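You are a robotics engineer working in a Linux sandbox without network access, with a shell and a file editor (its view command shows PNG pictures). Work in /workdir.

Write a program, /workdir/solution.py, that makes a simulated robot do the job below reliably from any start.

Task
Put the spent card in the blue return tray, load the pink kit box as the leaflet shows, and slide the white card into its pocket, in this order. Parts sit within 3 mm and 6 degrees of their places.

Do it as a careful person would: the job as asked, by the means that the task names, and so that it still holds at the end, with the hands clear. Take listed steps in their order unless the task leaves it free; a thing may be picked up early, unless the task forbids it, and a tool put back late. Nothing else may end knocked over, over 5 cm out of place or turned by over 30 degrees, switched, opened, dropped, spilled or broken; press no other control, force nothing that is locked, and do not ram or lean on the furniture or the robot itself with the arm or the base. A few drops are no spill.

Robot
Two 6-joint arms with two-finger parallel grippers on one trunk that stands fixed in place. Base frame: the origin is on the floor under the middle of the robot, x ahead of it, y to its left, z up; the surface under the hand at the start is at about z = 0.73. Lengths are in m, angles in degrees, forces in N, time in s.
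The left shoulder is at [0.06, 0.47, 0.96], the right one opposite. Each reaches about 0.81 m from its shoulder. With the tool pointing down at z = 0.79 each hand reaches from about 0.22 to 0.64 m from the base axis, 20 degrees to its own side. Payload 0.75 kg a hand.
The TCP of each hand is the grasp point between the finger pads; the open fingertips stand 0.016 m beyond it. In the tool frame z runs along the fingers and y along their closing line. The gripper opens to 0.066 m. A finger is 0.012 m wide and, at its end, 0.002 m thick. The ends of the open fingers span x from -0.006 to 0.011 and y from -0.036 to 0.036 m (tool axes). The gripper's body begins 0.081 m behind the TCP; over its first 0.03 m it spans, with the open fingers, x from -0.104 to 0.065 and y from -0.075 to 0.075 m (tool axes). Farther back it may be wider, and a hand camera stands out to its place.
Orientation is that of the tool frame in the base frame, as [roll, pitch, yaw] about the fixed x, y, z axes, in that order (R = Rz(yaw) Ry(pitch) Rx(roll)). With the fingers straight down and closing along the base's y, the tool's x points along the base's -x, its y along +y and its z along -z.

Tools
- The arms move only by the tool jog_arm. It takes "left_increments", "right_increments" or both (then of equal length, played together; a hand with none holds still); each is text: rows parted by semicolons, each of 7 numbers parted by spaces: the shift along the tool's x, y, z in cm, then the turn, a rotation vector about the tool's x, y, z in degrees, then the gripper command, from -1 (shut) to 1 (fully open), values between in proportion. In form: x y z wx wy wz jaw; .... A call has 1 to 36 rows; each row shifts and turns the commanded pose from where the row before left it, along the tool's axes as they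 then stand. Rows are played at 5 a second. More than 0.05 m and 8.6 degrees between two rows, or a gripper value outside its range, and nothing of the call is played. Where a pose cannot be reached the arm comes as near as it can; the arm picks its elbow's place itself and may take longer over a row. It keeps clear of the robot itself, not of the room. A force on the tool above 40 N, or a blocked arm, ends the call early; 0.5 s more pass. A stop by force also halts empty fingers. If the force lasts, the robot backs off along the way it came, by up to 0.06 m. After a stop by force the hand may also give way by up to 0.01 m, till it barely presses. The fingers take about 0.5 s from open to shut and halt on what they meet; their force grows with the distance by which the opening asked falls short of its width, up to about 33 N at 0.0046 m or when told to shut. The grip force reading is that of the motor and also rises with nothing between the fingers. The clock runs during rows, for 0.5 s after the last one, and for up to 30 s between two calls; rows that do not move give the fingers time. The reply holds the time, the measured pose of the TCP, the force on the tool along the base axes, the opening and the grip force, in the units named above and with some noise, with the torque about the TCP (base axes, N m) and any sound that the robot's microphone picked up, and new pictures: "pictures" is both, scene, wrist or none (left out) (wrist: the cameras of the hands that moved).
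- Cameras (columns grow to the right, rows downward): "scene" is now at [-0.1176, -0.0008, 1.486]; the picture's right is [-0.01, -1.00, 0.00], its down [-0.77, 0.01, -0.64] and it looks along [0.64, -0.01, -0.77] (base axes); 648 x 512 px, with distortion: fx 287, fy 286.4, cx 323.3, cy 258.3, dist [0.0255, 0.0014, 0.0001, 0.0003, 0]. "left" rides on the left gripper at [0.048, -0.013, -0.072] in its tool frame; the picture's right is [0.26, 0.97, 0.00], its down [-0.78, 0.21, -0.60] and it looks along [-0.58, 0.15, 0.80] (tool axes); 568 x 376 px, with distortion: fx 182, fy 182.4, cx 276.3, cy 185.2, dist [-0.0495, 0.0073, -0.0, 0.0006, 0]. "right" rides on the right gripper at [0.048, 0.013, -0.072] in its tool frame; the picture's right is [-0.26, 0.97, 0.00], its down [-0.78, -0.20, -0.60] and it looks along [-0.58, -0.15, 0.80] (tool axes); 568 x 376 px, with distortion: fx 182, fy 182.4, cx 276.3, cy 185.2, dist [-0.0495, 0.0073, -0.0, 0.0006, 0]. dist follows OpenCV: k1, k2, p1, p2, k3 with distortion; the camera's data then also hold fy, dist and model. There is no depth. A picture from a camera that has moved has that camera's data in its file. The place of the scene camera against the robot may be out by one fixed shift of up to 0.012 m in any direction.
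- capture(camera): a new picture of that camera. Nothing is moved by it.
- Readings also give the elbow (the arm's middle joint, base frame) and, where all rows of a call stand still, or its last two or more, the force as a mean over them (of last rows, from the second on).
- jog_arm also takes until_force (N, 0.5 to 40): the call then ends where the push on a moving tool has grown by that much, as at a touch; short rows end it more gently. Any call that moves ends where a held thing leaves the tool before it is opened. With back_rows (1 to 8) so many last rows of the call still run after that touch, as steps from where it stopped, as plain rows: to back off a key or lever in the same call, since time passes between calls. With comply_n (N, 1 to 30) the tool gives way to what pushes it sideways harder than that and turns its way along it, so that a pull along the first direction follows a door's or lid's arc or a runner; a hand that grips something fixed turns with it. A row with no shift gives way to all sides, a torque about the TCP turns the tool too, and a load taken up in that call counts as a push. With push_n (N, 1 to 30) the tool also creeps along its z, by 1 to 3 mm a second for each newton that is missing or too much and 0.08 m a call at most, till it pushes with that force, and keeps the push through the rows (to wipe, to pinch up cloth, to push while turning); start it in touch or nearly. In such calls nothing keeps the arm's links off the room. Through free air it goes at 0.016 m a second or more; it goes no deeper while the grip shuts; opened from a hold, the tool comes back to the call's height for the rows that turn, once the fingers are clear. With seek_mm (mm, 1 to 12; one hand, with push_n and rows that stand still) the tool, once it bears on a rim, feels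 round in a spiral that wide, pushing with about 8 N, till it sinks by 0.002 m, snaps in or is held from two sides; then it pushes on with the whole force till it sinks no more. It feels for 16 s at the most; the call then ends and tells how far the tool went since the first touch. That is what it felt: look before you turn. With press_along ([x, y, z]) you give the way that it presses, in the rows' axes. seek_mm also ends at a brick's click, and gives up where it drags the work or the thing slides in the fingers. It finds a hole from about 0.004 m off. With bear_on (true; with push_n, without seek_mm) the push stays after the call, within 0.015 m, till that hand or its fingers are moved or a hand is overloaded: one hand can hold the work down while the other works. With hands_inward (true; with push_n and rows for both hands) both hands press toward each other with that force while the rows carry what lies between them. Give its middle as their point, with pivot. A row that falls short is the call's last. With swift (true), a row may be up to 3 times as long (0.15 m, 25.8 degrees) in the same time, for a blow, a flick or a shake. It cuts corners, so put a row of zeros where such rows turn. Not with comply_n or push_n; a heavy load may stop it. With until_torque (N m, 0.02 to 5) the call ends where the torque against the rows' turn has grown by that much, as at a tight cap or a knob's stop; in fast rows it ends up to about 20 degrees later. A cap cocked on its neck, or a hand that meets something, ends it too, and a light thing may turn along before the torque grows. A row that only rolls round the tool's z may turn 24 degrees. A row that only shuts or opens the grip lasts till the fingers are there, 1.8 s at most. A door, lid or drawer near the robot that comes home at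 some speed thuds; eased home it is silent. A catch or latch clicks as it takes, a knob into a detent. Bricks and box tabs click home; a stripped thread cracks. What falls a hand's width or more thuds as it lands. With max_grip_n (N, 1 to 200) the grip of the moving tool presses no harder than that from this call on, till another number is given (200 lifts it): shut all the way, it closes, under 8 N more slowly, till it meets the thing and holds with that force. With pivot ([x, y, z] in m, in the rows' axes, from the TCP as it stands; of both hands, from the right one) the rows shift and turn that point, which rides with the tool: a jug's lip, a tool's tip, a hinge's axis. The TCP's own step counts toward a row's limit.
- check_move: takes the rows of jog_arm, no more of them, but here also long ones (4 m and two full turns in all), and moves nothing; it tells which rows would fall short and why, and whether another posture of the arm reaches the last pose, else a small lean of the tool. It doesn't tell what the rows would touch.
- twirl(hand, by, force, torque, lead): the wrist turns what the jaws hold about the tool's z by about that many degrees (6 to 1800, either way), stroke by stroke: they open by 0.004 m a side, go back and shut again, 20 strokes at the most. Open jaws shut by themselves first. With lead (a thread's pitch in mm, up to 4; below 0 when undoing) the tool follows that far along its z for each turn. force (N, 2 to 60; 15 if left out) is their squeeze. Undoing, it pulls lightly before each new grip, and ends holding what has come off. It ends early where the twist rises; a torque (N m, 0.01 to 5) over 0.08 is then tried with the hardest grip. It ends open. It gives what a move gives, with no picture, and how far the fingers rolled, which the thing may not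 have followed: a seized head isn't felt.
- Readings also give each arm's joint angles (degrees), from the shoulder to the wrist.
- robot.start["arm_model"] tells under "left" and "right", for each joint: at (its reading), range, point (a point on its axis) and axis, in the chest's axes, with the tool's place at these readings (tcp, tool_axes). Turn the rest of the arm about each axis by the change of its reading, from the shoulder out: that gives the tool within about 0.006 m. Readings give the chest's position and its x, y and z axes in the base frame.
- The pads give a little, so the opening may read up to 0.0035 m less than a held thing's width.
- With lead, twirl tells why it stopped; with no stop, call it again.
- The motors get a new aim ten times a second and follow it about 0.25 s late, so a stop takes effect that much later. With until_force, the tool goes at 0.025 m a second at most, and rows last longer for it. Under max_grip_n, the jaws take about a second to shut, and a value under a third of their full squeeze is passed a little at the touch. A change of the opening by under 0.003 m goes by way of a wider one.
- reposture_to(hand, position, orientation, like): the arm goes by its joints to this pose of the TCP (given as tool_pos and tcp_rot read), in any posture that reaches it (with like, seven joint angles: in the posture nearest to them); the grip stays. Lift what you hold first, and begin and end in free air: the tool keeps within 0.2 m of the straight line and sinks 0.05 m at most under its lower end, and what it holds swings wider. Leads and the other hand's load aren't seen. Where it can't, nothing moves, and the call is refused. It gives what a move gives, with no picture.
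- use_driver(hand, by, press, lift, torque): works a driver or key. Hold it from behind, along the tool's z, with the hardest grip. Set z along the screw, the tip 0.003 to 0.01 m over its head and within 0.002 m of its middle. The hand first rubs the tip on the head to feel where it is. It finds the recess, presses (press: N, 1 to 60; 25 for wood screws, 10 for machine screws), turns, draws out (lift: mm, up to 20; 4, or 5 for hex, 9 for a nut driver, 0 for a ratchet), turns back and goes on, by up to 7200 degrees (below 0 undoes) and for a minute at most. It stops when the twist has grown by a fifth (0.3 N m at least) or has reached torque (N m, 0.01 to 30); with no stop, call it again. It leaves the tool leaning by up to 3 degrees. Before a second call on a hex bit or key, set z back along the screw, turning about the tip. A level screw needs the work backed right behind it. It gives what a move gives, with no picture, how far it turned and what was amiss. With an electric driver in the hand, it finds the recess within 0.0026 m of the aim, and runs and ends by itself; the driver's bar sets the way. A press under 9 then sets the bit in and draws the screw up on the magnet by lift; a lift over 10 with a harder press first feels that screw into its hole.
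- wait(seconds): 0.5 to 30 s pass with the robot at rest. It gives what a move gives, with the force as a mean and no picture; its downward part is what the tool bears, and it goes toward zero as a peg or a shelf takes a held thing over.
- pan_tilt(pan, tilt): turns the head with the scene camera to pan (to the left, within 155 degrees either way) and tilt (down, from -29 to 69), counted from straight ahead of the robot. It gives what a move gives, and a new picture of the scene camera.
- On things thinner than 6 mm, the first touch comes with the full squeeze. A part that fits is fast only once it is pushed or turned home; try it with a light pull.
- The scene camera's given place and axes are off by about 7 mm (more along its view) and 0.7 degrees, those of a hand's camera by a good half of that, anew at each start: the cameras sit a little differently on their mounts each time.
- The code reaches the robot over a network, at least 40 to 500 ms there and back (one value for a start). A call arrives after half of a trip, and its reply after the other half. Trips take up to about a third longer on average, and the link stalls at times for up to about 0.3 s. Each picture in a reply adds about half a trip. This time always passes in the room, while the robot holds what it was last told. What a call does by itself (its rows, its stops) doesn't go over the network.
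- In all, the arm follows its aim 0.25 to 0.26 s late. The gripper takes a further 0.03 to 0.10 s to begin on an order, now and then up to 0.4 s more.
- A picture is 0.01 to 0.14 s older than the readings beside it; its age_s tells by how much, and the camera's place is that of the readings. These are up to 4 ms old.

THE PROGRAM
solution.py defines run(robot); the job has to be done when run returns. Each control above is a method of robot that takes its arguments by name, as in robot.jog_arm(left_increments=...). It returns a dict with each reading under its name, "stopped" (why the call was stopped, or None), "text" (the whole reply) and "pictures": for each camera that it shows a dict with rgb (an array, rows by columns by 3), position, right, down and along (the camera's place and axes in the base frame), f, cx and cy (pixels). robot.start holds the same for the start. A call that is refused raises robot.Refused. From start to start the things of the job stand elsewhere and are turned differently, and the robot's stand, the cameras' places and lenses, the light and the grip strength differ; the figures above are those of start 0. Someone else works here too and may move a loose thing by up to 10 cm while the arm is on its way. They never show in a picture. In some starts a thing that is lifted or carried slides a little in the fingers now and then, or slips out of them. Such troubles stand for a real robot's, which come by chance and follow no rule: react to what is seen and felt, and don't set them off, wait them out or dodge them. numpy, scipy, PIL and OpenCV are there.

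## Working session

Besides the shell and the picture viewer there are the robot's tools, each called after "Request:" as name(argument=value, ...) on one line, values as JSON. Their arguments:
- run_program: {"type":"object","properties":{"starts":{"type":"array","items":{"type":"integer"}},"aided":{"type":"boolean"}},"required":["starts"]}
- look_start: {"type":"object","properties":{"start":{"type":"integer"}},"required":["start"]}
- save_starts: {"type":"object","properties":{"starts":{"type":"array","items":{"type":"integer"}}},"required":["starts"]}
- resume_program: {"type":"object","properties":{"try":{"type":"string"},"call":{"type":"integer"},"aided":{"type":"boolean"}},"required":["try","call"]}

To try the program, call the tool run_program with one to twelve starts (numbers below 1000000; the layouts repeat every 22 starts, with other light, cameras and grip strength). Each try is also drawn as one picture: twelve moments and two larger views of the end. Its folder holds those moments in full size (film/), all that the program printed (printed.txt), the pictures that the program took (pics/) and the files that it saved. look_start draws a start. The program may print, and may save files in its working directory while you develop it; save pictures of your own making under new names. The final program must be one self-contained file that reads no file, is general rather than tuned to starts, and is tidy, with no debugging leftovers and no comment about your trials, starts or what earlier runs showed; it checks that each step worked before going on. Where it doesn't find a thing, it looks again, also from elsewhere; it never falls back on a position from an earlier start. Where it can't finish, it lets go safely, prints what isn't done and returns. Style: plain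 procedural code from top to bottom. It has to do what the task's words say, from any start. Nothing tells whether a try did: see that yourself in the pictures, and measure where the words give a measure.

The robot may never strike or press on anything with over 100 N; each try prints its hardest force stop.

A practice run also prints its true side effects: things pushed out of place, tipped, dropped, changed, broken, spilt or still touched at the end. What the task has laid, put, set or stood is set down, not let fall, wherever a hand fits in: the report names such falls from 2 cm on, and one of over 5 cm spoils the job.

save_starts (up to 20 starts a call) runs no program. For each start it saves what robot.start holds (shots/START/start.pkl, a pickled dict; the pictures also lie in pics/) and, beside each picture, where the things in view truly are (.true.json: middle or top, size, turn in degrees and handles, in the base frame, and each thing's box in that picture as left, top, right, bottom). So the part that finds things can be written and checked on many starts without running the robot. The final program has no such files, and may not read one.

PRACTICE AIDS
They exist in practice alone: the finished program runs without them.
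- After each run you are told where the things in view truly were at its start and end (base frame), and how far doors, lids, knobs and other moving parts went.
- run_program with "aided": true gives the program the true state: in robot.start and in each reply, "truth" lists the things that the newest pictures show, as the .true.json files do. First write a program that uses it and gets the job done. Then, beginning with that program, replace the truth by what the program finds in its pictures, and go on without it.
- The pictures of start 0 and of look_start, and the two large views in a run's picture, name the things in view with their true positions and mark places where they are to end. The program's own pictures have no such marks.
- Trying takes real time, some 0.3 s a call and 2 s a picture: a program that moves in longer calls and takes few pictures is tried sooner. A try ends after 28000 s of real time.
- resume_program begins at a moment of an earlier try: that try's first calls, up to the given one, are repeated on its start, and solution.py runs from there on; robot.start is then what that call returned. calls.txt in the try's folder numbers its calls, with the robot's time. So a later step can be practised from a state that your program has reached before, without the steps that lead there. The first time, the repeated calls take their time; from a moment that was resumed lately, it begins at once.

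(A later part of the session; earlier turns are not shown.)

```bash
cd /workdir; ls; wc -l src/*; cat build.sh; cat src/10_base.py
```

```text
__pycache__
build.sh
dev
montage.py
p.sh
pics
pr.sh
runs
sb.sh
shots
solution.py
src
start0
tmp
  242 src/10_base.py
  363 src/20_edges.py
  403 src/30_motion.py
  118 src/40_find.py
  185 src/50_grasps.py
  259 src/55_survey.py
  219 src/60_steps.py
   94 src/70_run.py
 1883 total
#!/bin/bash
# build.sh            -> final program;  build.sh dev [experiment] -> with logging harness
cd /workdir
if [ "$1" = dev ]; then cat src/*.py $2 dev/harness.py | sed 's/#DBG //' > solution.py; else cat src/*.py | grep -v '#DBG ' > solution.py; fi
python3 -m py_compile solution.py && wc -l solution.py; date
"""Swap the card of the kit box and load the box as its leaflet shows.

Places are 4 x 4 poses in the box's frame: the origin is on the table under the middle of the box,
x points away from the robot, y to the left, z up. Both arms are calibrated against the box with
their own cameras, and every later picture of the box refines that.
"""
import itertools
import math

import cv2
import numpy as np
from scipy.ndimage import gaussian_filter1d
from scipy.sparse.csgraph import dijkstra

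DEG = np.pi / 180
SAME = np.eye(4)
HANDS = ("right", "left")
SIDE = {"left": 1, "right": -1}
OTHER = {"left": "right", "right": "left"}

# The arms.
UPPER_ARM = np.array([0.05955, 0, 0.3])
FOREARM, HAND, REACH = 0.3, 0.1997, 0.603
JOINT_LOW = np.array([-130, -80, 12, -168, 8, -170]) * DEG
JOINT_HIGH = np.array([130, 69.5, 165, 168, 122, 170]) * DEG
OPEN = 0.066
PAD = np.array([0.003, 0, 0.008])

# The box.
RIM, FOAM, SLOT_FLOOR = 0.187, 0.1056, 0.074
POCKET = (-0.152, 0, 0.14)
OUTER, RIM_INNER, INNER = (0.1486, 0.198), (0.1364, 0.182), (0.1328, 0.173)
SLOTS = (0.055, -0.055)
NESTS = {"pin": [(0.07, 0.11), (0, 0.11), (-0.07, 0.11)],
         "stopper": [(0.07, 0), (0, 0), (-0.07, 0)],
         "bump stop": [(0.04, -0.11), (-0.04, -0.11)]}
NEST_FLOOR = {"pin": 0.094, "stopper": 0.097, "bump stop": 0.094}
NEST_RADIUS = {"pin": 0.0158, "stopper": 0.0149, "bump stop": 0.0209}

world = {}
arms = {}
things = []
DICE = np.random.default_rng(0)


class Trouble(Exception):
    """A step did not work."""


def attempt(step, *arguments):
    """Do a step and tell whether it worked; if not, say why."""
    try:
        step(*arguments)
    except (Trouble, world["robot"].Refused) as trouble:
        print(f"Setback: {trouble}.")
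        return False
    return True


# ---------------------------------------------------------------- poses and kinematics

def turn(axis, degrees):
    i, j = {"x": (1, 2), "y": (2, 0), "z": (0, 1)}[axis]
    out = SAME.copy()
    out[i, i] = out[j, j] = math.cos(degrees * DEG)
    out[j, i] = math.sin(degrees * DEG)
    out[i, j] = -out[j, i]
    return out


def shift(x, y, z):
    out = SAME.copy()
    out[:3, 3] = x, y, z
    return out


def twist(v):
    """The pose of a shift and a rotation vector."""
    out = shift(*v[:3])
    out[:3, :3] = cv2.Rodrigues(np.array(v[3:], float))[0]
    return out


def untwist(pose):
    return np.r_[pose[:3, 3], cv2.Rodrigues(np.ascontiguousarray(pose[:3, :3]))[0].ravel()]


def inverse(pose):
    out = SAME.copy()
    out[:3, :3] = pose[:3, :3].T
    out[:3, 3] = -pose[:3, :3].T @ pose[:3, 3]
    return out


def apply(pose, points):
    return np.asarray(points, float) @ pose[:3, :3].T + pose[:3, 3]


def unit(v):
    return v / (np.linalg.norm(v, axis=-1, keepdims=True) + 1e-12)


def yaw_of(pose):
    return np.arctan2(pose[1, 0], pose[0, 0]) / DEG


def lean_of(pose):
    return np.arccos(np.clip(pose[2, 2], -1, 1)) / DEG


def pointing(heading, tilt):
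    """The tool pointing down, then tilted forward along the heading."""
    return turn("z", heading) @ turn("y", 180 - tilt)


def blend(a, b, share):
    out = a @ twist(np.r_[0, 0, 0, untwist(inverse(a) @ b)[3:] * share])
    out[:3, 3] = a[:3, 3] + share * (b[:3, 3] - a[:3, 3])
    return out


def chain(hand, q, root=SAME):
    """The tool's pose and the frames of the six joints at the angles q."""
    a = np.asarray(q) / DEG
    waist = root @ shift(*arms[hand]["shoulder"]) @ turn("z", a[0])
    upper = waist @ turn("y", a[1])
    elbow = upper @ shift(*UPPER_ARM) @ turn("y", a[2] - 90)
    fore = elbow @ shift(FOREARM, 0, 0) @ turn("x", a[3])
    wrist = fore @ turn("y", a[4])
    roll = wrist @ turn("x", a[5])
    return roll @ shift(HAND, 0, 0) @ turn("y", 90), (waist, upper, elbow, fore, wrist, roll)


def joint_twists(frames, about):
    """How each joint shifts the point `about` and turns it, as columns."""
    axes = np.array([f[:3, k] for f, k in zip(frames, (2, 1, 1, 0, 1, 0))])
    return np.vstack([np.cross(axes, about - np.array([f[:3, 3] for f in frames])).T, axes.T])


def solve_joints(hand, poses):
    """The joint angles of tool poses in the robot's frame; not numbers beyond the arm's reach."""
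    x, y, z = np.moveaxis(poses[..., :3, 3] - HAND * poses[..., :3, 2] - arms[hand]["shoulder"], -1, 0)
    upper, crook = np.linalg.norm(UPPER_ARM), np.arctan2(UPPER_ARM[0], UPPER_ARM[2])
    cos_bend = (x * x + y * y + z * z - upper ** 2 - FOREARM ** 2) / (2 * upper * FOREARM)
    bend, waist = np.arccos(np.where(np.abs(cos_bend) <= 1, cos_bend, np.nan)), np.arctan2(y, x)
    lift = np.arctan2(np.hypot(x, y), z) - crook - np.arctan2(FOREARM * np.sin(bend), upper + FOREARM * cos_bend)
    ahead, aside, up = np.moveaxis(poses[..., :3, :3], (-2, -1), (0, 1))
    ahead, aside = ahead * np.cos(waist) + aside * np.sin(waist), aside * np.cos(waist) - ahead * np.sin(waist)
    c, s = np.cos(lift + bend + crook), np.sin(lift + bend + crook)
    ahead, up = ahead * s + up * c, up * s - ahead * c
    return np.stack([waist, lift, bend + crook, np.arctan2(aside[2], -up[2]), np.arccos(np.clip(ahead[2], -1, 1)),
                     np.arctan2(ahead[1], -ahead[0])], -1)


def root_of(hand):
    return shift(*arms[hand]["cal"][:3]) @ world["base"]


def joint_errors(hand, q):
    cal = arms[hand]["cal"]
    return cal[3:9] + cal[9:15] * np.sin(q) + cal[15:21] * np.cos(q)


def true_chain(hand, q):
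    return chain(hand, q + joint_errors(hand, q), root_of(hand))


def tool_of(hand):
    return true_chain(hand, arms[hand]["q"])[0]


def mount_of(hand):
    return twist(arms[hand]["cal"][21:]) @ arms[hand]["mount"]


def postures(hand, poses):
    """The joint readings at which the tool truly is at these poses, and whether they are within the joints' ranges."""
    true = solve_joints(hand, inverse(root_of(hand)) @ poses)
    q = true - joint_errors(hand, true - joint_errors(hand, true))
    return q, ((q > JOINT_LOW) & (q < JOINT_HIGH)).all(-1)


def joints_for(hand, pose):
    q, reached = postures(hand, pose)
    return q if reached else None


def within_reach(hand, pose, reach=REACH):
    """The pose, drawn in toward the shoulder if the arm is too short for it."""
    w = pose[:3, 3] - HAND * pose[:3, 2] - apply(root_of(hand), arms[hand]["shoulder"])
    excess = np.hypot(w[0], w[1]) - np.sqrt(max(reach ** 2 - w[2] ** 2, 0))
    return shift(*(-max(excess, 0) * unit(w[:2])), 0) @ pose


def heading_to(hand, point):
    w = np.asarray(point[:2]) - apply(root_of(hand), arms[hand]["shoulder"])[:2]
    return np.arctan2(w[1], w[0]) / DEG


# ---------------------------------------------------------------- readings

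def read_pose(reply, hand):
    roll, pitch, yaw = reply[hand + "_tcp_rot"]
    return shift(*reply[hand + "_tool_pos"]) @ turn("z", yaw) @ turn("y", pitch) @ turn("x", roll)


def note(reply):
    """Keep a reply's readings. The tool's position is read finer than the joints, so it refines them."""
    for hand in HANDS:
        if hand + "_joint angles" not in reply:
            continue
        q = np.array(reply[hand + "_joint angles"])[[0, 1, 3, 4, 5, 6]] * DEG
        q[[0, 3, 5]] *= -SIDE[hand]
        tool, frames = chain(hand, q)
        jac = joint_twists(frames, tool[:3, 3])[:3]
        miss = np.array(reply[hand + "_tool_pos"]) - tool[:3, 3]
        arms[hand]["q"] = q + jac.T @ np.linalg.solve(jac @ jac.T + 0.03 * np.eye(3), miss)
        arms[hand].update(width=reply[hand + "_grip_width"], joints=list(reply[hand + "_joint angles"]))
    return reply


def camera_pose(picture):
    u, _, v = np.linalg.svd(np.column_stack([picture["right"], picture["down"], picture["along"]]))
    out = shift(*picture["position"])
    out[:3, :3] = u @ v
    return out


def begin(robot):
    start = robot.start
    world.clear()
    world.update(robot=robot, base=np.eye(4), unseen=0.105, setbacks=0)
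    things.clear()
    for hand in HANDS:
        pose = read_pose(start, hand)
        picture = robot.capture(camera=hand)["pictures"][hand]
        arms[hand] = dict(shoulder=np.array([0.06, 0.47 * SIDE[hand], 0.96]), command=pose, jaw=1.0,
                          mount=inverse(pose) @ camera_pose(picture), cal=np.zeros(27), sights=[], held=None,
                          lag=np.zeros((2, 6)), unsure=True)
    note(start)
```

```bash
cd /workdir; cat src/20_edges.py src/30_motion.py
```

```text
# ---------------------------------------------------------------- fitting edge models to pictures

# An edge sample is a row: point, direction, outward normal, kind.
PINK, SLOT, NEST, DARK, BLUE, YELLOW, ANY = range(7)


def segment(a, b, outward, kind, count=None):
    a, b = np.array(a, float), np.array(b, float)
    count = count or max(2, round(np.linalg.norm(b - a) / 0.005))
    share = (np.arange(count)[:, None] + 0.5) / count
    return np.hstack([a + share * (b - a), np.tile([*unit(b - a), *outward, kind], (count, 1))])


def ring(radius, z, kind, count=28, hexagon=False):
    """A circle, or a hexagon with its corners on the x axis and its flats at that radius."""
    angle = (np.arange(count) + 0.5) * 2 * np.pi / count
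    face = (np.floor(angle / (60 * DEG)) + 0.5) * 60 * DEG if hexagon else angle
    reach, zero = radius / np.cos(angle - face), np.zeros(count)
    return np.column_stack([reach * np.cos(angle), reach * np.sin(angle), zero + z, -np.sin(face), np.cos(face),
                            zero, np.cos(face), np.sin(face), zero, zero + kind])


def project(view, points):
    """Pixels of points given in the camera's frame."""
    depth = np.maximum(points[..., 2], 1e-3)
    x, y = points[..., 0] / depth, points[..., 1] / depth
    k1, k2, p1, p2, k3 = view["dist"]
    r = np.minimum(x * x + y * y, 9)
    s = 1 + r * (k1 + r * (k2 + r * k3))
    return np.stack([view["cx"] + view["f"] * (x * s + 2 * p1 * x * y + p2 * (r + 2 * x * x)),
                     view["cy"] + view["fy"] * (y * s + p1 * (r + 2 * y * y) + 2 * p2 * x * y)], -1)


def pixels(view, points):
    return project(view, apply(inverse(view["pose"]), points))


def on_level(view, uv, z):
    """Where the rays through these pixels meet the level z."""
    matrix = np.array([[view["f"], 0, view["cx"]], [0, view["fy"], view["cy"]], [0, 0, 1]])
    flat = cv2.undistortPoints(np.array(uv, float).reshape(-1, 1, 2), matrix, np.array(view["dist"], float))
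    rays = np.column_stack([flat.reshape(-1, 2), np.ones(len(flat))]) @ view["pose"][:3, :3].T
    eye = view["pose"][:3, 3]
    return eye + rays * ((z - eye[2]) / np.minimum(rays[:, 2], -1e-3))[:, None]


def look_up(image, uv):
    uv = uv.astype(np.float32)
    return cv2.remap(image, uv[..., 0], uv[..., 1], cv2.INTER_LINEAR)


def blank(view, mask, points):
    """Blank the outline of a convex solid, given in the camera's frame, in a mask."""
    points = points[points[:, 2] > 0.004]
    if len(points) > 2:
        hull = cv2.convexHull(np.clip(project(view, points), -5000, 5000).round().astype(np.int32))
        cv2.fillConvexPoly(mask, hull, 0)
        cv2.polylines(mask, [hull], True, 0, 2)


def edge_strength(kind, colours, line_width):
    """How well each place along the search lines looks like an edge of that kind."""
    red, green, blue = colours.transpose(2, 0, 1)
    light = colours.mean(2) + 12
    tint = np.ptp(colours, axis=2) / light

    def inside(a, n=5):
        return np.roll(a, n, 1)

    def outside(a, n=6):
        return np.roll(a, -n, 1)

    def slope(a):
        return gaussian_filter1d(a, 1.6, axis=1, order=1)

    if kind == PINK:
        pink = np.minimum(red - green, 2 * (blue - green) + (red - green) / 4) / light
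        plain = (outside(pink) < 0.15) & (outside(tint) < 0.45) & (outside(light) > 37)
        return -slope(red - green) / inside(light) * (inside(pink) > 0.3) * plain / 0.04
    if kind == SLOT:
        half = np.clip(np.round(line_width), 1, 14).astype(int)[:, None]
        at, row, last = np.arange(light.shape[1]), np.arange(len(light))[:, None], light.shape[1] - 1
        total = np.cumsum(light, 1)
        a, b = np.clip(at - half, 1, last), np.clip(at + half, 0, last)
        middle = (total[row, b] - total[row, a - 1]) / (b - a + 1)
        a, b = np.clip(at - half - 3, 0, last), np.clip(at + half + 3, 0, last)
        banks = (light[row, a] + light[row, b]) / 2
        even = (np.abs(light[row, a] - light[row, b]) < 0.4 * banks) & (tint[row, a] < 0.45) & (tint[row, b] < 0.45)
        return (1 - middle / banks) * even / 0.18
    if kind == NEST:
        return slope(light) / outside(light, 4) * (outside(tint, 4) < 0.45) * (inside(tint, 4) < 0.55) / 0.012
    if kind == DARK:
        return slope(light) / (inside(light) + 8) * (inside(light, 9) < 125) / 0.05
    if kind == BLUE:
        return -slope(blue - red) / inside(light) * (inside(blue - red) > 0.4 * inside(light)) / 0.04
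    if kind == YELLOW:
        return -slope(green - blue) / inside(light) * (inside(green - blue) > 0.25 * inside(light)) / 0.025
    return np.sqrt((slope(colours) ** 2).mean(2)) / (inside(light, 3) + outside(light, 3)) * 2 / 0.015


def drawn(view, pose, edges):
    """The edge samples that fall in the picture, with their pixels, outward normals and pixels per metre across."""
    relative = inverse(view["pose"]) @ pose
    points = apply(relative, edges[:, :3])
    uv = project(view, points)
    along = project(view, apply(relative, edges[:, :3] + 1e-4 * edges[:, 3:6])) - uv
    out = project(view, apply(relative, edges[:, :3] + 1e-4 * edges[:, 6:9])) - uv
    normal = unit(along[:, ::-1] * [1, -1])
    scale = (normal * out).sum(1) * 1e4
    normal *= np.sign(scale)[:, None]
    seen = (points[:, 2] > 0.02) & (np.hypot(points[:, 0], points[:, 1]) < 2.3 * points[:, 2])
    if seen.any():
        seen &= look_up(view["free"], np.stack([uv - 2 * normal, uv + 2 * normal], 1)).min(1) > 0.99
    return edges[seen], uv[seen], normal[seen], np.abs(scale[seen])


def find_edges(view, pose, edges, reach):
    """Search across each visible edge sample. Gives those found, where, their normals, and how many were visible."""
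    edges, uv, normal, scale = drawn(view, pose, edges)
    if not len(edges):
        return edges, uv, normal, 0
    steps = np.arange(-np.ceil(reach) - 8, np.ceil(reach) + 8.1, 0.5)
    lines = uv[:, None] + steps[:, None] * normal[:, None]
    colours = sum(look_up(view["image"], lines + k * normal[:, None, ::-1] * [1, -1]) for k in (-1, 0, 1)) / 3
    free = look_up(view["free"], lines) > 0.99
    strength = np.zeros(free.shape)
    for kind in np.unique(edges[:, 9]):
        rows = edges[:, 9] == kind
        strength[rows] = edge_strength(kind, colours[rows], scale[rows] * 0.005)
    strength = np.maximum(strength, 0) * (free & np.roll(free, 3, 1) & np.roll(free, -3, 1))
    before, after = np.roll(strength, 1, 1), np.roll(strength, -1, 1)
    peaks = (strength > 1) & (strength >= before) & (strength >= after) & (np.abs(steps) <= reach)
    merit = peaks * np.sqrt(strength) * (1 - 0.5 * (steps / reach) ** 2)
    best, row = merit.argmax(1), np.arange(len(edges))
    a, b, c = before[row, best], strength[row, best], after[row, best]
    offset = steps[best] + 0.25 * (a - c) / np.minimum(a - 2 * b + c, -1e-6)
    found = merit[row, best] > 0
    return edges[found], (uv + offset[:, None] * normal)[found], normal[found], len(edges)


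def fit(views, model, guess, spread, reaches, start=None):
    """Fit a model's edges to pictures, from a guess with this spread (columns of shifts and turns in its own axes).

    model(eye, reach) gives the edges seen from a point of its own frame.
    Gives the pose, what the pictures tell of it (an information matrix), and the number and share of edges that fit.
    """
    pose, prior = guess if start is None else start, np.linalg.inv(spread @ spread.T)
    for reach in reaches:
        matches = [find_edges(v, pose, model(apply(inverse(pose), v["pose"][:3, 3]), reach), reach) for v in views]
        width = max(reach * 0.45, 1.0)
        for _ in range(3):
            misses, slopes = [], []
            for view, (edges, uv, normal, _) in zip(views, matches):
                relative = inverse(view["pose"]) @ pose
                points = apply(relative, edges[:, :3])
                nudged = project(view, points + 1e-5 * np.vstack([np.zeros(3), relative[:3, :3].T])[:, None])
                across = ((nudged - uv) * normal).sum(2)
                slope = (across[1:] - across[0]).T * 1e5
                misses.append(across[0])
                slopes.append(np.hstack([slope, np.cross(edges[:, :3], slope)]))
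            miss, slope = np.concatenate(misses), np.vstack(slopes)
            weight = 1 / (1 + (miss / width) ** 2) ** 2 / width ** 2
            info = slope.T @ (slope * weight[:, None])
            pull = slope.T @ (weight * miss) + prior @ untwist(inverse(guess) @ pose)
            pose = pose @ twist(-np.linalg.solve(info + prior, pull))
    good = int((np.abs(miss) < 0.9).sum())
    return dict(pose=pose, info=info, good=good, share=good / max(sum(m[3] for m in matches), 1))


def spread_of(mm, degrees, frame=np.eye(4)):
    """A spread along and about the axes of a frame, which is given in the model's own frame."""
    axes = frame[:3, :3]
    carried = np.block([[axes, np.cross(frame[:3, 3], axes.T).T], [np.zeros((3, 3)), axes]])
    return carried * np.r_[np.broadcast_to(mm, 3) * 1e-3, np.broadcast_to(degrees, 3) * DEG]


def box_edges(eye, reach):
    """The edges of the rim and the insert that show from this point."""
    edges = []
    for s in (1, -1):
        if s * eye[0] < OUTER[0] - 0.005 and eye[2] > RIM:
            edges.append(segment((s * OUTER[0], -0.18, RIM), (s * OUTER[0], 0.18, RIM), (s, 0, 1), PINK))
        if s * eye[1] < OUTER[1] - 0.005 and eye[2] > RIM:
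            edges.append(segment((-0.13, s * OUTER[1], RIM), (0.13, s * OUTER[1], RIM), (0, s, 1), PINK))
        if (s * eye[0] - RIM_INNER[0]) * np.sign(eye[2] - RIM) > 0.005:
            edges.append(segment((s * RIM_INNER[0], -0.17, RIM), (s * RIM_INNER[0], 0.17, RIM), (-s, 0, 1), PINK))
        if s * eye[0] < INNER[0] - 0.02:
            edges.append(segment((s * INNER[0], -0.165, FOAM), (s * INNER[0], 0.165, FOAM), (-s, 0, 0), PINK))
        if s * eye[1] < INNER[1] - 0.005:
            edges.append(segment((-0.125, s * INNER[1], FOAM), (0.125, s * INNER[1], FOAM), (0, -s, 0), PINK))
    edges += [segment((-0.125, y, FOAM), (0.125, y, FOAM), (0, 1, 0), SLOT) for y in SLOTS]
    if reach < 5:
        for kind, places in NESTS.items():
            rim = ring(NEST_RADIUS[kind], FOAM, NEST, 24, kind == "stopper")
            edges += [rim + np.r_[place, np.zeros(8)] for place in places]
    edges = np.vstack(edges)
    rays = eye - edges[:, :3]
    at_rim = edges[:, :3] + rays * np.clip((RIM - edges[:, 2]) / np.maximum(rays[:, 2], 1e-6), 0, 1)[:, None]
    return edges[(edges[:, 2] > FOAM + 0.01) | (np.abs(at_rim[:, :2]) < np.array(RIM_INNER) - 0.003).all(1)]


def finger_solids(width):
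    """Both fingers as convex solids in the tool's frame."""
    blade = [(8, 0, 15), (-1.5, 0, 15), (8, 2.2, 15), (-1.5, 2.2, 15), (18.2, 4, -35), (18.2, 23.2, -35),
             (-22.7, 5.3, -45), (-22.7, 23.2, -45)]
    heel = [(x, y, z) for y in (5, 23.5) for x, z in ((18.2, -35), (26, -43), (29, -50), (28, -56), (22, -62),
                                                     (20, -75), (-20, -75), (-27, -57), (-22.7, -45))]
    return [(np.array(solid) * 1e-3 + [0, width / 2, 0]) * [1, s, 1] for s in (1, -1) for solid in (blade, heel)]


def finger_edges(eye, reach):
    """The outline of the open fingers, in the tool's frame."""
    edges = []
    for s in (1, -1):
        a, b, c, o, p = (np.array([(8, -0.2, 15.1), (-1.4, -0.4, 15.3), (-22.7, 5.3, -45), (8, 2.2, 15),
                                   (18.2, 23.2, -35)]) * 1e-3 + [0, OPEN / 2, 0]) * [1, s, 1]
        edges += [segment(b, c, (-1, -s, 0), DARK, 30)[2:], segment(a, b, (0, -s, 1), DARK, 8)[1:-1],
                  segment(o, p, (1, s, 0), DARK, 30)[1:27 if s * eye[1] < 0 else 18]]
    return np.vstack(edges)


# ---------------------------------------------------------------- looking and calibrating

CAL_SPREAD = np.r_[0.015, 0.015, 0.004, np.array([2, 1, 1, 3, 3, 4] + [0.5] * 12) * DEG, [0.004] * 3, [0.35 * DEG] * 3]


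def as_view(picture, pose):
    image = picture["rgb"].astype(np.float32)
    free = np.zeros(image.shape[:2], np.float32)
    free[2:-2, 2:-2] = 1
    return dict(picture, image=image, free=free, pose=pose)


def calibrate(hand):
    """Find the arm's joint errors, its place and its camera's mount from all it has seen of box and fingers."""
    arm = arms[hand]
    for _ in range(3):
        normal, pull = np.diag(1 / CAL_SPREAD ** 2), -arm["cal"] / CAL_SPREAD ** 2
        for age, sight in enumerate(reversed(arm["sights"])):
            slope, info = np.zeros((6, 27)), sight["info"]
            if sight["q"] is None:
                camera = mount_of(hand)
                slope[:, 21:] = np.eye(6)
            else:
                tool, frames = true_chain(hand, sight["q"])
                camera, joints = tool @ mount_of(hand), joint_twists(frames, np.zeros(3))
                slope[:3, :3] = np.eye(3)
                slope[:, 3:21] = np.hstack([joints, joints * np.sin(sight["q"]), joints * np.cos(sight["q"])])
                slope[:3, 21:24] = slope[3:, 24:] = tool[:3, :3]
                slope[:3, 24:] = np.cross(tool[:3, 3], tool[:3, :3].T).T
                play = joints @ joints.T * ((0.02 if age == 0 else 0.07) * DEG) ** 2
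                info = info @ np.linalg.inv(np.eye(6) + play @ info)
            miss = untwist(sight["camera"] @ inverse(camera))
            if arm.get("settled"):
                info = info / (1 + miss @ info @ miss / 60)
            normal += slope.T @ info @ slope
            pull += slope.T @ info @ miss
        arm["cal"] = arm["cal"] + np.linalg.solve(normal, pull)


def blank_arm(view, hand):
    tool, frames = true_chain(hand, arms[hand]["q"])
    solids = [(tool, solid) for solid in finger_solids(arms[hand]["width"]) + [skin(*b, 1) for b in BODY_BLOCKS]]
    for frame, solid in solids + [(tool @ mount_of(hand), LENS), (frames[4], WRIST), (frames[3], FORE), (frames[1], UPPER)]:
        blank(view, view["free"], apply(inverse(view["pose"]) @ frame, solid))


def hand_view(hand):
    """A picture from a hand's camera, with its fingers and the other arm blanked."""
    picture = note(world["robot"].capture(camera=hand))["pictures"][hand]
    view = as_view(picture, tool_of(hand) @ mount_of(hand))
    for solid in finger_solids(arms[hand]["width"]):
        blank(view, view["free"], apply(inverse(mount_of(hand)), solid))
    blank_arm(view, OTHER[hand])
    return dict(view, hand=hand, q=arms[hand]["q"])


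def sight_fingers(hand, view):
    """Find where the camera sits on the hand from the outline of the open fingers."""
    own = as_view(view, mount_of(hand))
    starts = [np.zeros(3)] + [0.006 * s * axis for s in (1, -1) for axis in np.eye(3)]
    fits = [fit([own], finger_edges, shift(*s), spread_of(6, 0.3), (16, 11, 7, 4, 2.5, 2)) for s in starts]
    best = max(fits, key=lambda f: f["good"])
    if best["share"] > 0.6:
        arms[hand]["sights"].append(dict(q=None, camera=inverse(best["pose"]) @ own["pose"], info=best["info"]))
        calibrate(hand)
    return best["share"] > 0.6


def without(view, covers):
< truncated lines 291-424 >
...kin((-0.3, -0.02, -0.02), (-0.11, 0.02, 0.02), 0.04)])
UPPER = skin((-0.04, -0.05, 0), (0.09, 0.05, 0.34), 1)
LENS = skin((-0.009, -0.009, -0.018), (0.009, 0.009, 0), 0.009)
FINGER = np.array([(x, y, z) for z in np.r_[0.016:-0.076:-0.0065] for x in
                   np.linspace(np.interp(-z, (-0.016, 0.055, 0.076), (-0.002, -0.027, -0.02)),
                               np.interp(-z, (-0.016, 0.035, 0.05, 0.062, 0.076), (0.009, 0.018, 0.03, 0.023, 0.02)), 3)
                   for y in (np.interp(-z, (-0.016, 0.06), (0, 0.006)), np.interp(-z, (-0.016, 0.035), (0.002, 0.0235)))])


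def stacked(blocks):
    return np.array([b[0] for b in blocks]), np.array([b[1] for b in blocks])


def box_walls():
    return [block(*b, half) for half in (np.eye(4), turn("z", 180)) for b in (
        ((INNER[0], -OUTER[1], 0), (OUTER[0], OUTER[1], RIM)), ((-OUTER[0], RIM_INNER[1], 0), (OUTER[0], OUTER[1], RIM)),
        ((-OUTER[0], INNER[1], 0), (OUTER[0], OUTER[1], RIM - 0.012)))]


def fixtures():
    """The table with what may stand on it unseen, the box on its track, the leaflet and the robot's own plate."""
    return box_walls() + [
        block((-1, -2, -1), (1, 2, world["unseen"])), block((-0.195, -0.215, 0), (0.2, 0.215, 0.042)),
        block((-0.17, -0.205, 0), (0.17, 0.205, 0.07)), block((-0.14, -0.19, 0), (0.14, 0.19, FOAM)),
        block((-0.16, -0.114, 0.133), (-0.148, 0.114, 0.182)), block((0.19, -0.23, 0), (0.5, 0.23, 0.6)),
        block((-1, -1, 0), (0.182, 1, 0.872), world["base"])]


def blocks_of(thing, pose):
    x, y, z = size_of(thing) * (0.5, 0.5, 1)
    if thing["kind"] == "tray":
        return [block(*b, pose @ half) for half in (np.eye(4), turn("z", 180))
                for b in (((x - 0.006, -y, 0), (x, y, z)), ((-x, y - 0.006, 0), (x, y, z)))]
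    if thing["kind"] in NESTS:
        return [block((-0.9 * r, -0.9 * r, low), (0.9 * r, 0.9 * r, high), pose) for r, low, high in PIECES[thing["kind"]]]
    return [block((-x, -y, 0), (x, y, z), pose)]


def arm_blocks(hand):
    tool, frames = true_chain(hand, arms[hand]["q"])
    return [block(*b, tool) for b in BODY_BLOCKS] + [
        block((-0.03, -0.057, -0.08), (0.065, 0.057, 0.016), tool), block(WRIST.min(0), WRIST.max(0), frames[4]),
        block(FORE.min(0), FORE.max(0), frames[3])]


def obstacles(hand, but=()):
    """All that an arm and what it holds must keep clear of; with no hand named, all but the arms."""
    blocks = fixtures() + (arm_blocks(OTHER[hand]) if hand else [])
    for thing in things:
        if not (hand and thing is arms[hand]["held"]) and not any(thing is t for t in but):
            blocks += blocks_of(thing, pose_of(thing))
    return stacked(blocks)


def distance(points, blocks, most=0.06):
    """The least distance between points and blocks, up to a limit; below zero where they overlap."""
    frames, halves = blocks
    points = np.ascontiguousarray(points.T)
    low, high = points.min(1), points.max(1)
    away = np.abs(frames[:, :3, :3] @ (low + high) / 2 + frames[:, :3, 3]) - halves
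    near = (away - np.abs(frames[:, :3, :3]) @ (high - low) / 2).max(1) < most
    if not near.any():
        return most
    gap = np.abs(frames[near, :3, :3] @ points + frames[near, :3, 3:]) - halves[near, :, None]
    deepest = gap.max(1).min()
    return deepest if deepest < 0 else min(np.sqrt(np.square(np.maximum(gap, 0)).sum(1).min()), most)


def clearance(hand, q, width, blocks, load=None, nimble=1, least=0.06):
    """How near the arm comes to the blocks at these joint readings, if nearer than least.

    load are points that ride with the tool; the fingers' distance counts nimble times.
    """
    if q is None:
        return -1.0
    tool, frames = true_chain(hand, q)
    finger = FINGER + [0, width / 2, 0]
    groups = [apply(tool, np.vstack([finger, finger * [1, -1, 1]])),
              apply(tool, np.vstack([BODY, apply(mount_of(hand), LENS)])),
              np.vstack([apply(frames[4], WRIST), apply(frames[3], FORE)])]
    for points, factor in zip(groups + ([] if load is None else [apply(tool, load)]), (nimble, 1, 1, 1)):
        least = min(least, distance(points, blocks, least / factor) * factor)
        if least < 0:
            break
    return least


def load_of(hand):
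    held = arms[hand]["held"]
    if held is None:
        return None
    x, y, z = size_of(held) * (0.5, 0.5, 1)
    return apply(held["pose"], skin((-x, -y, 0), (x, y, z)))


# ---------------------------------------------------------------- moving

MOST_LAG = np.array([0.4, 1.2, 1.0, 0.7, 0.6, 0.7]) * DEG


def lag_of(hand, q):
    """How far friction and weight keep each joint off its command, after a turn forward and after a turn back."""
    held = arms[hand]["held"]
    reach = UPPER_ARM[0] * np.cos(q[1]) + UPPER_ARM[2] * np.sin(q[1]) + FOREARM * np.sin(q[1] + q[2])
    load = 0.25 * (held is not None and "card" not in held["kind"])
    usual = [[-0.1, 2.8 * reach - 0.85 + load, -0.2, -0.1, 0.1, -0.1], [0.1, 5.6 * reach + load, 0.45, 0.1, 0.45, 0.1]]
    return np.array(usual) * DEG + arms[hand]["lag"]


def heed(reply):
    """Keep a move's readings, and strike what has slipped out of a hand."""
    note(reply)
    for hand in HANDS:
        if f"({hand} hand): the held thing left" in (reply["stopped"] or "") and arms[hand]["held"] is not None:
            lose(arms[hand]["held"])
    return reply


def reset_command(hand):
    """Rows count from the commanded pose, which no reading tells; so command the pose in which the arm rests as it is."""
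    arm, robot = arms[hand], world["robot"]
    arm["command"] = pose = chain(hand, arm["q"] - lag_of(hand, arm["q"]).mean(0))[0]
    angles = [np.arctan2(pose[2, 1], pose[2, 2]) / DEG, np.arcsin(-pose[2, 0]) / DEG, yaw_of(pose)]
    try:
        reply = heed(robot.reposture_to(hand=hand, position=pose[:3, 3].tolist(), orientation=np.array(angles).tolist(), like=arm["joints"]))
        arm["unsure"] = bool(reply["stopped"])
    except robot.Refused:
        arm["unsure"] = True
    #DBG dbg('  reset', hand, arm["unsure"])
    if arm["unsure"]:
        arm["command"] = chain(hand, arm["q"])[0]


def play(hand, commands, rest=0):
    """Send the arm through these joint commands."""
    arm, rows = arms[hand], []
    pose = arm["command"]
    for q in commands:
        goal = chain(hand, q)[0]
        step = untwist(inverse(pose) @ goal)
        count = int(max(np.linalg.norm(step[:3]) / 0.045, np.linalg.norm(step[3:]) / (8 * DEG))) + 1
        for k in range(count):
            after = blend(pose, goal, 1 / (count - k))
            rows.append(untwist(inverse(pose) @ after) * np.repeat([100, 1 / DEG], 3))
            pose = after
    rows += [np.zeros(6)] * rest
    for k in range(0, len(rows), 36):
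        text = "; ".join(" ".join(f"{v:.5f}" for v in (*row, arm["jaw"])) for row in rows[k:k + 36])
        reply = heed(world["robot"].jog_arm(**{hand + "_increments": text}))
        arm["unsure"] |= "out of reach" in reply["text"]
        if reply["stopped"]:
            for each in arms.values():
                each["unsure"] = True
            raise Trouble(f"the {hand} arm {reply['stopped']}")
    arm["command"] = pose


def follow(hand, path, rest=0):
    """Go through these joint readings. Each joint trails its command, so that leads by as much; what is left over is learned."""
    arm = arms[hand]
    if arm["unsure"]:
        reset_command(hand)
    command, last, commands, way = solve_joints(hand, arm["command"]), arm["q"], [], np.zeros(6)
    command = last if np.isnan(command).any() else command
    for q in path:
        moving = np.abs(q - last) > 0.07 * DEG
        way = np.where(moving, np.sign(q - last), way)
        command = np.where(moving, q - np.where(way > 0, *lag_of(hand, q)), command)
        command[2] = max(command[2], JOINT_LOW[2] + DEG)
        last = np.where(moving, q, last)
        commands.append(command)
    play(hand, commands, rest)
    shares = np.where([way > 0, way < 0], [0.6, 0.8, 0.7, 0.6, 0.6, 0.6], [0.45, 0.1, 0.35, 0.45, 0.45, 0.45])
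    #DBG arm['miss'] = (arm["q"] - last) / DEG * (way != 0)
    arm["lag"] = np.clip(arm["lag"] + shares * (arm["q"] - last) * (way != 0), -MOST_LAG, MOST_LAG)


def straight(hand, start, goal, step):
    """The joint readings along a straight line of the tool, or None if it leaves the arm's range."""
    move = untwist(inverse(start) @ goal)
    count = int(max(np.linalg.norm(move[:3]) / step, np.linalg.norm(move[3:]) / (step * 200 * DEG))) + 1
    path = [joints_for(hand, within_reach(hand, blend(start, goal, (k + 1) / count), REACH + 0.002)) for k in range(count)]
    return None if any(q is None for q in path) else path


def glide(hand, goal, step=0.008, rest=1):
    """Move the tool along a straight line, by so much a row."""
    path = straight(hand, tool_of(hand), goal, step)
    if path is None:
        raise Trouble(f"the {hand} arm does not reach")
    follow(hand, path, rest)


def settle(hand, goal, tolerance=0.001, point=PAD, tries=4):
    """Correct the pose till these points of the tool are within the tolerance of where they should be."""
    for done in range(tries + 1):
        miss = (apply(tool_of(hand), point) - apply(goal, point)) * [1, 1, 0.3]
        #DBG dbg('    settle', miss.ravel() * 1e3)
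        if np.linalg.norm(miss, axis=-1).max() < tolerance:
            return True
        if done < tries:
            glide(hand, goal, rest=int(np.abs(miss).max() > 0.003))
    return False


def descend(hand, goal):
    """Lower the tool slowly toward a pose where it may meet something. Being held up there is not learned as friction."""
    lag = arms[hand]["lag"]
    for _ in range(2):
        glide(hand, goal, 0.004)
        if apply(tool_of(hand), PAD)[2] - apply(goal, PAD)[2] < 0.002:
            return
    arms[hand]["lag"] = lag


def rise(hand, height):
    """Lift the tool straight up."""
    goal = shift(0, 0, height) @ tool_of(hand)
    for _ in range(3):
        if goal[2, 3] - tool_of(hand)[2, 3] > 0.3 * height:
            glide(hand, goal)


def span(a, b):
    """Roughly how far the hand's parts move between two postures."""
    return np.linalg.norm((b - a) * (0.65, 0.65, 0.5, 0.2, 0.22, 0.16), axis=-1)


def sweep(a, b, step=0.04):
    count = int(span(a, b) / step) + 1
    return [a + (b - a) * (k + 1) / count for k in range(count)]


def ways_out(hand, pose):
    """Postures a little way back and up from a pose."""
    found = []
    for back, up in itertools.product((0, 0.03, 0.07), (0, 0.015, 0.04, 0.08, 0.13, 0.2)):
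        q = joints_for(hand, within_reach(hand, shift(0, 0, up) @ pose @ shift(0, 0, -back), REACH - 0.002))
        if q is not None and q[4] > 14 * DEG and back + up:
            found.append(q)
    return found


def route(hand, end, blocks, margin):
    """The shortest way to a posture through a roadmap, with this margin wherever the two ends leave room for it."""
    arm = arms[hand]
    load, width = load_of(hand), max(arm["width"], (arm["jaw"] + 1) / 2 * OPEN)
    ends = np.array([arm["q"], end])
    room = np.array([clearance(hand, q, width, blocks, load) for q in ends])

    def spare(q):
        gap = clearance(hand, q, width, blocks, load)
        return gap if gap >= min(margin, *(room * 0.7 - 0.001 - 0.3 * np.maximum(-room, 0) + 0.1 * span(ends, q))) else None

    def walk(a, b):
        if any(spare(a + (b - a) * share) is None for share in (0.5, 0.25, 0.75)):
            return None
        share, path, length = 0, [a], span(a, b) + 1e-9
        while share < 1:
            gap = spare(path[-1])
            if gap is None:
                return None
            share = min(share + np.clip(min(gap, 0.015 + span(ends, path[-1]).min() / 2), 0.01, 0.045) / length, 1)
            path.append(a + (b - a) * share)
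        return path[1:]

    shares = DICE.random((70, 1)) + DICE.normal(size=(70, 6)) * 0.25
    aloft = ends[0] + np.clip(shares, 0, 1) * (ends[1] - ends[0]) + DICE.normal(size=(70, 6)) * 10 * DEG
    aloft[:, 1] -= DICE.random(70) * 55 * DEG
    aloft[:, 2] += DICE.random(70) * 35 * DEG
    nodes = ways_out(hand, tool_of(hand)) + ways_out(hand, true_chain(hand, end)[0]) + list(np.clip(aloft, JOINT_LOW + 10 * DEG, JOINT_HIGH - 5 * DEG))
    nodes = np.array(list(ends) + [q for q in nodes if spare(q) is not None])
    cost, legs = span(nodes[:, None], nodes) + 0.01, {}
    for _ in range(600):
        after = dijkstra(cost, indices=1, return_predecessors=True)[1]
        if after[0] < 0:
            break
        a, path = 0, []
        while a != 1:
            b = after[a]
            if (a, b) not in legs:
                legs[a, b] = walk(nodes[a], nodes[b])
            if legs[a, b] is None:
                cost[a, b] = cost[b, a] = np.inf
                break
            a, path = b, path + legs[a, b]
        else:
            return path
    return None


def travel(hand, goal, but=()):
    """Go to a pose by a way that keeps well clear of everything."""
    end = joints_for(hand, goal)
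    if end is None:
        raise Trouble(f"the {hand} arm does not reach")
    arms[hand]["lag"] = arms[hand]["lag"] * 0.7
    for margin in (0.028, 0.018, 0.01):
        path = route(hand, end, obstacles(hand, but), margin)
        if path is not None:
            return follow(hand, path, rest=2)
    raise Trouble(f"the {hand} arm finds no clear way")


def grip(hand, width, rest=4):
    """Open or shut the fingers to this width."""
    arms[hand]["jaw"] = float(np.clip(2 * width / OPEN - 1, -1, 1))
    play(hand, [], rest)


def home_pose(hand):
    return world["base"] @ shift(0.33, 0.5 * SIDE[hand], 1.08) @ pointing(0, 0)


def go_home(hand):
    if np.linalg.norm(tool_of(hand)[:3, 3] - home_pose(hand)[:3, 3]) > 0.03:
        travel(hand, home_pose(hand))


def get_ready():
    """Clear the head's view, find the box, and calibrate both arms on it."""
    for hand in HANDS:
        follow(hand, sweep(arms[hand]["q"], joints_for(hand, home_pose(hand))), rest=1)
    find_box()
    for hand in HANDS:
        s, seen, fingers = SIDE[hand], 0, 0
        for x, y, z, swing, tilt, roll in ((-0.1, 0.08, 0.29, 0, 0, 0), (-0.12, 0.12, 0.28, 0, -12, 50),
                                           (-0.16, 0.02, 0.28, -35, 22, -25), (-0.05, 0.08, 0.27, 35, 25, 20),
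                                           (-0.02, 0.03, 0.26, 0, 40, 0), (-0.1, 0.16, 0.27, 10, 5, -45)):
            pose = shift(x, s * y, z) @ pointing(heading_to(hand, (x, s * y)) + s * swing, tilt) @ turn("z", s * roll)
            travel(hand, within_reach(hand, pose, 0.59))
            view = hand_view(hand)
            if fingers < 2:
                fingers += sight_fingers(hand, view)
                view["pose"] = tool_of(hand) @ mount_of(hand)
            seen += sight_box(hand, view, rough=seen < 3)
        if seen < 4 or not fingers:
            raise Trouble(f"the {hand} camera does not make out the box")
        arms[hand]["settled"] = True
        calibrate(hand)
        go_home(hand)
```

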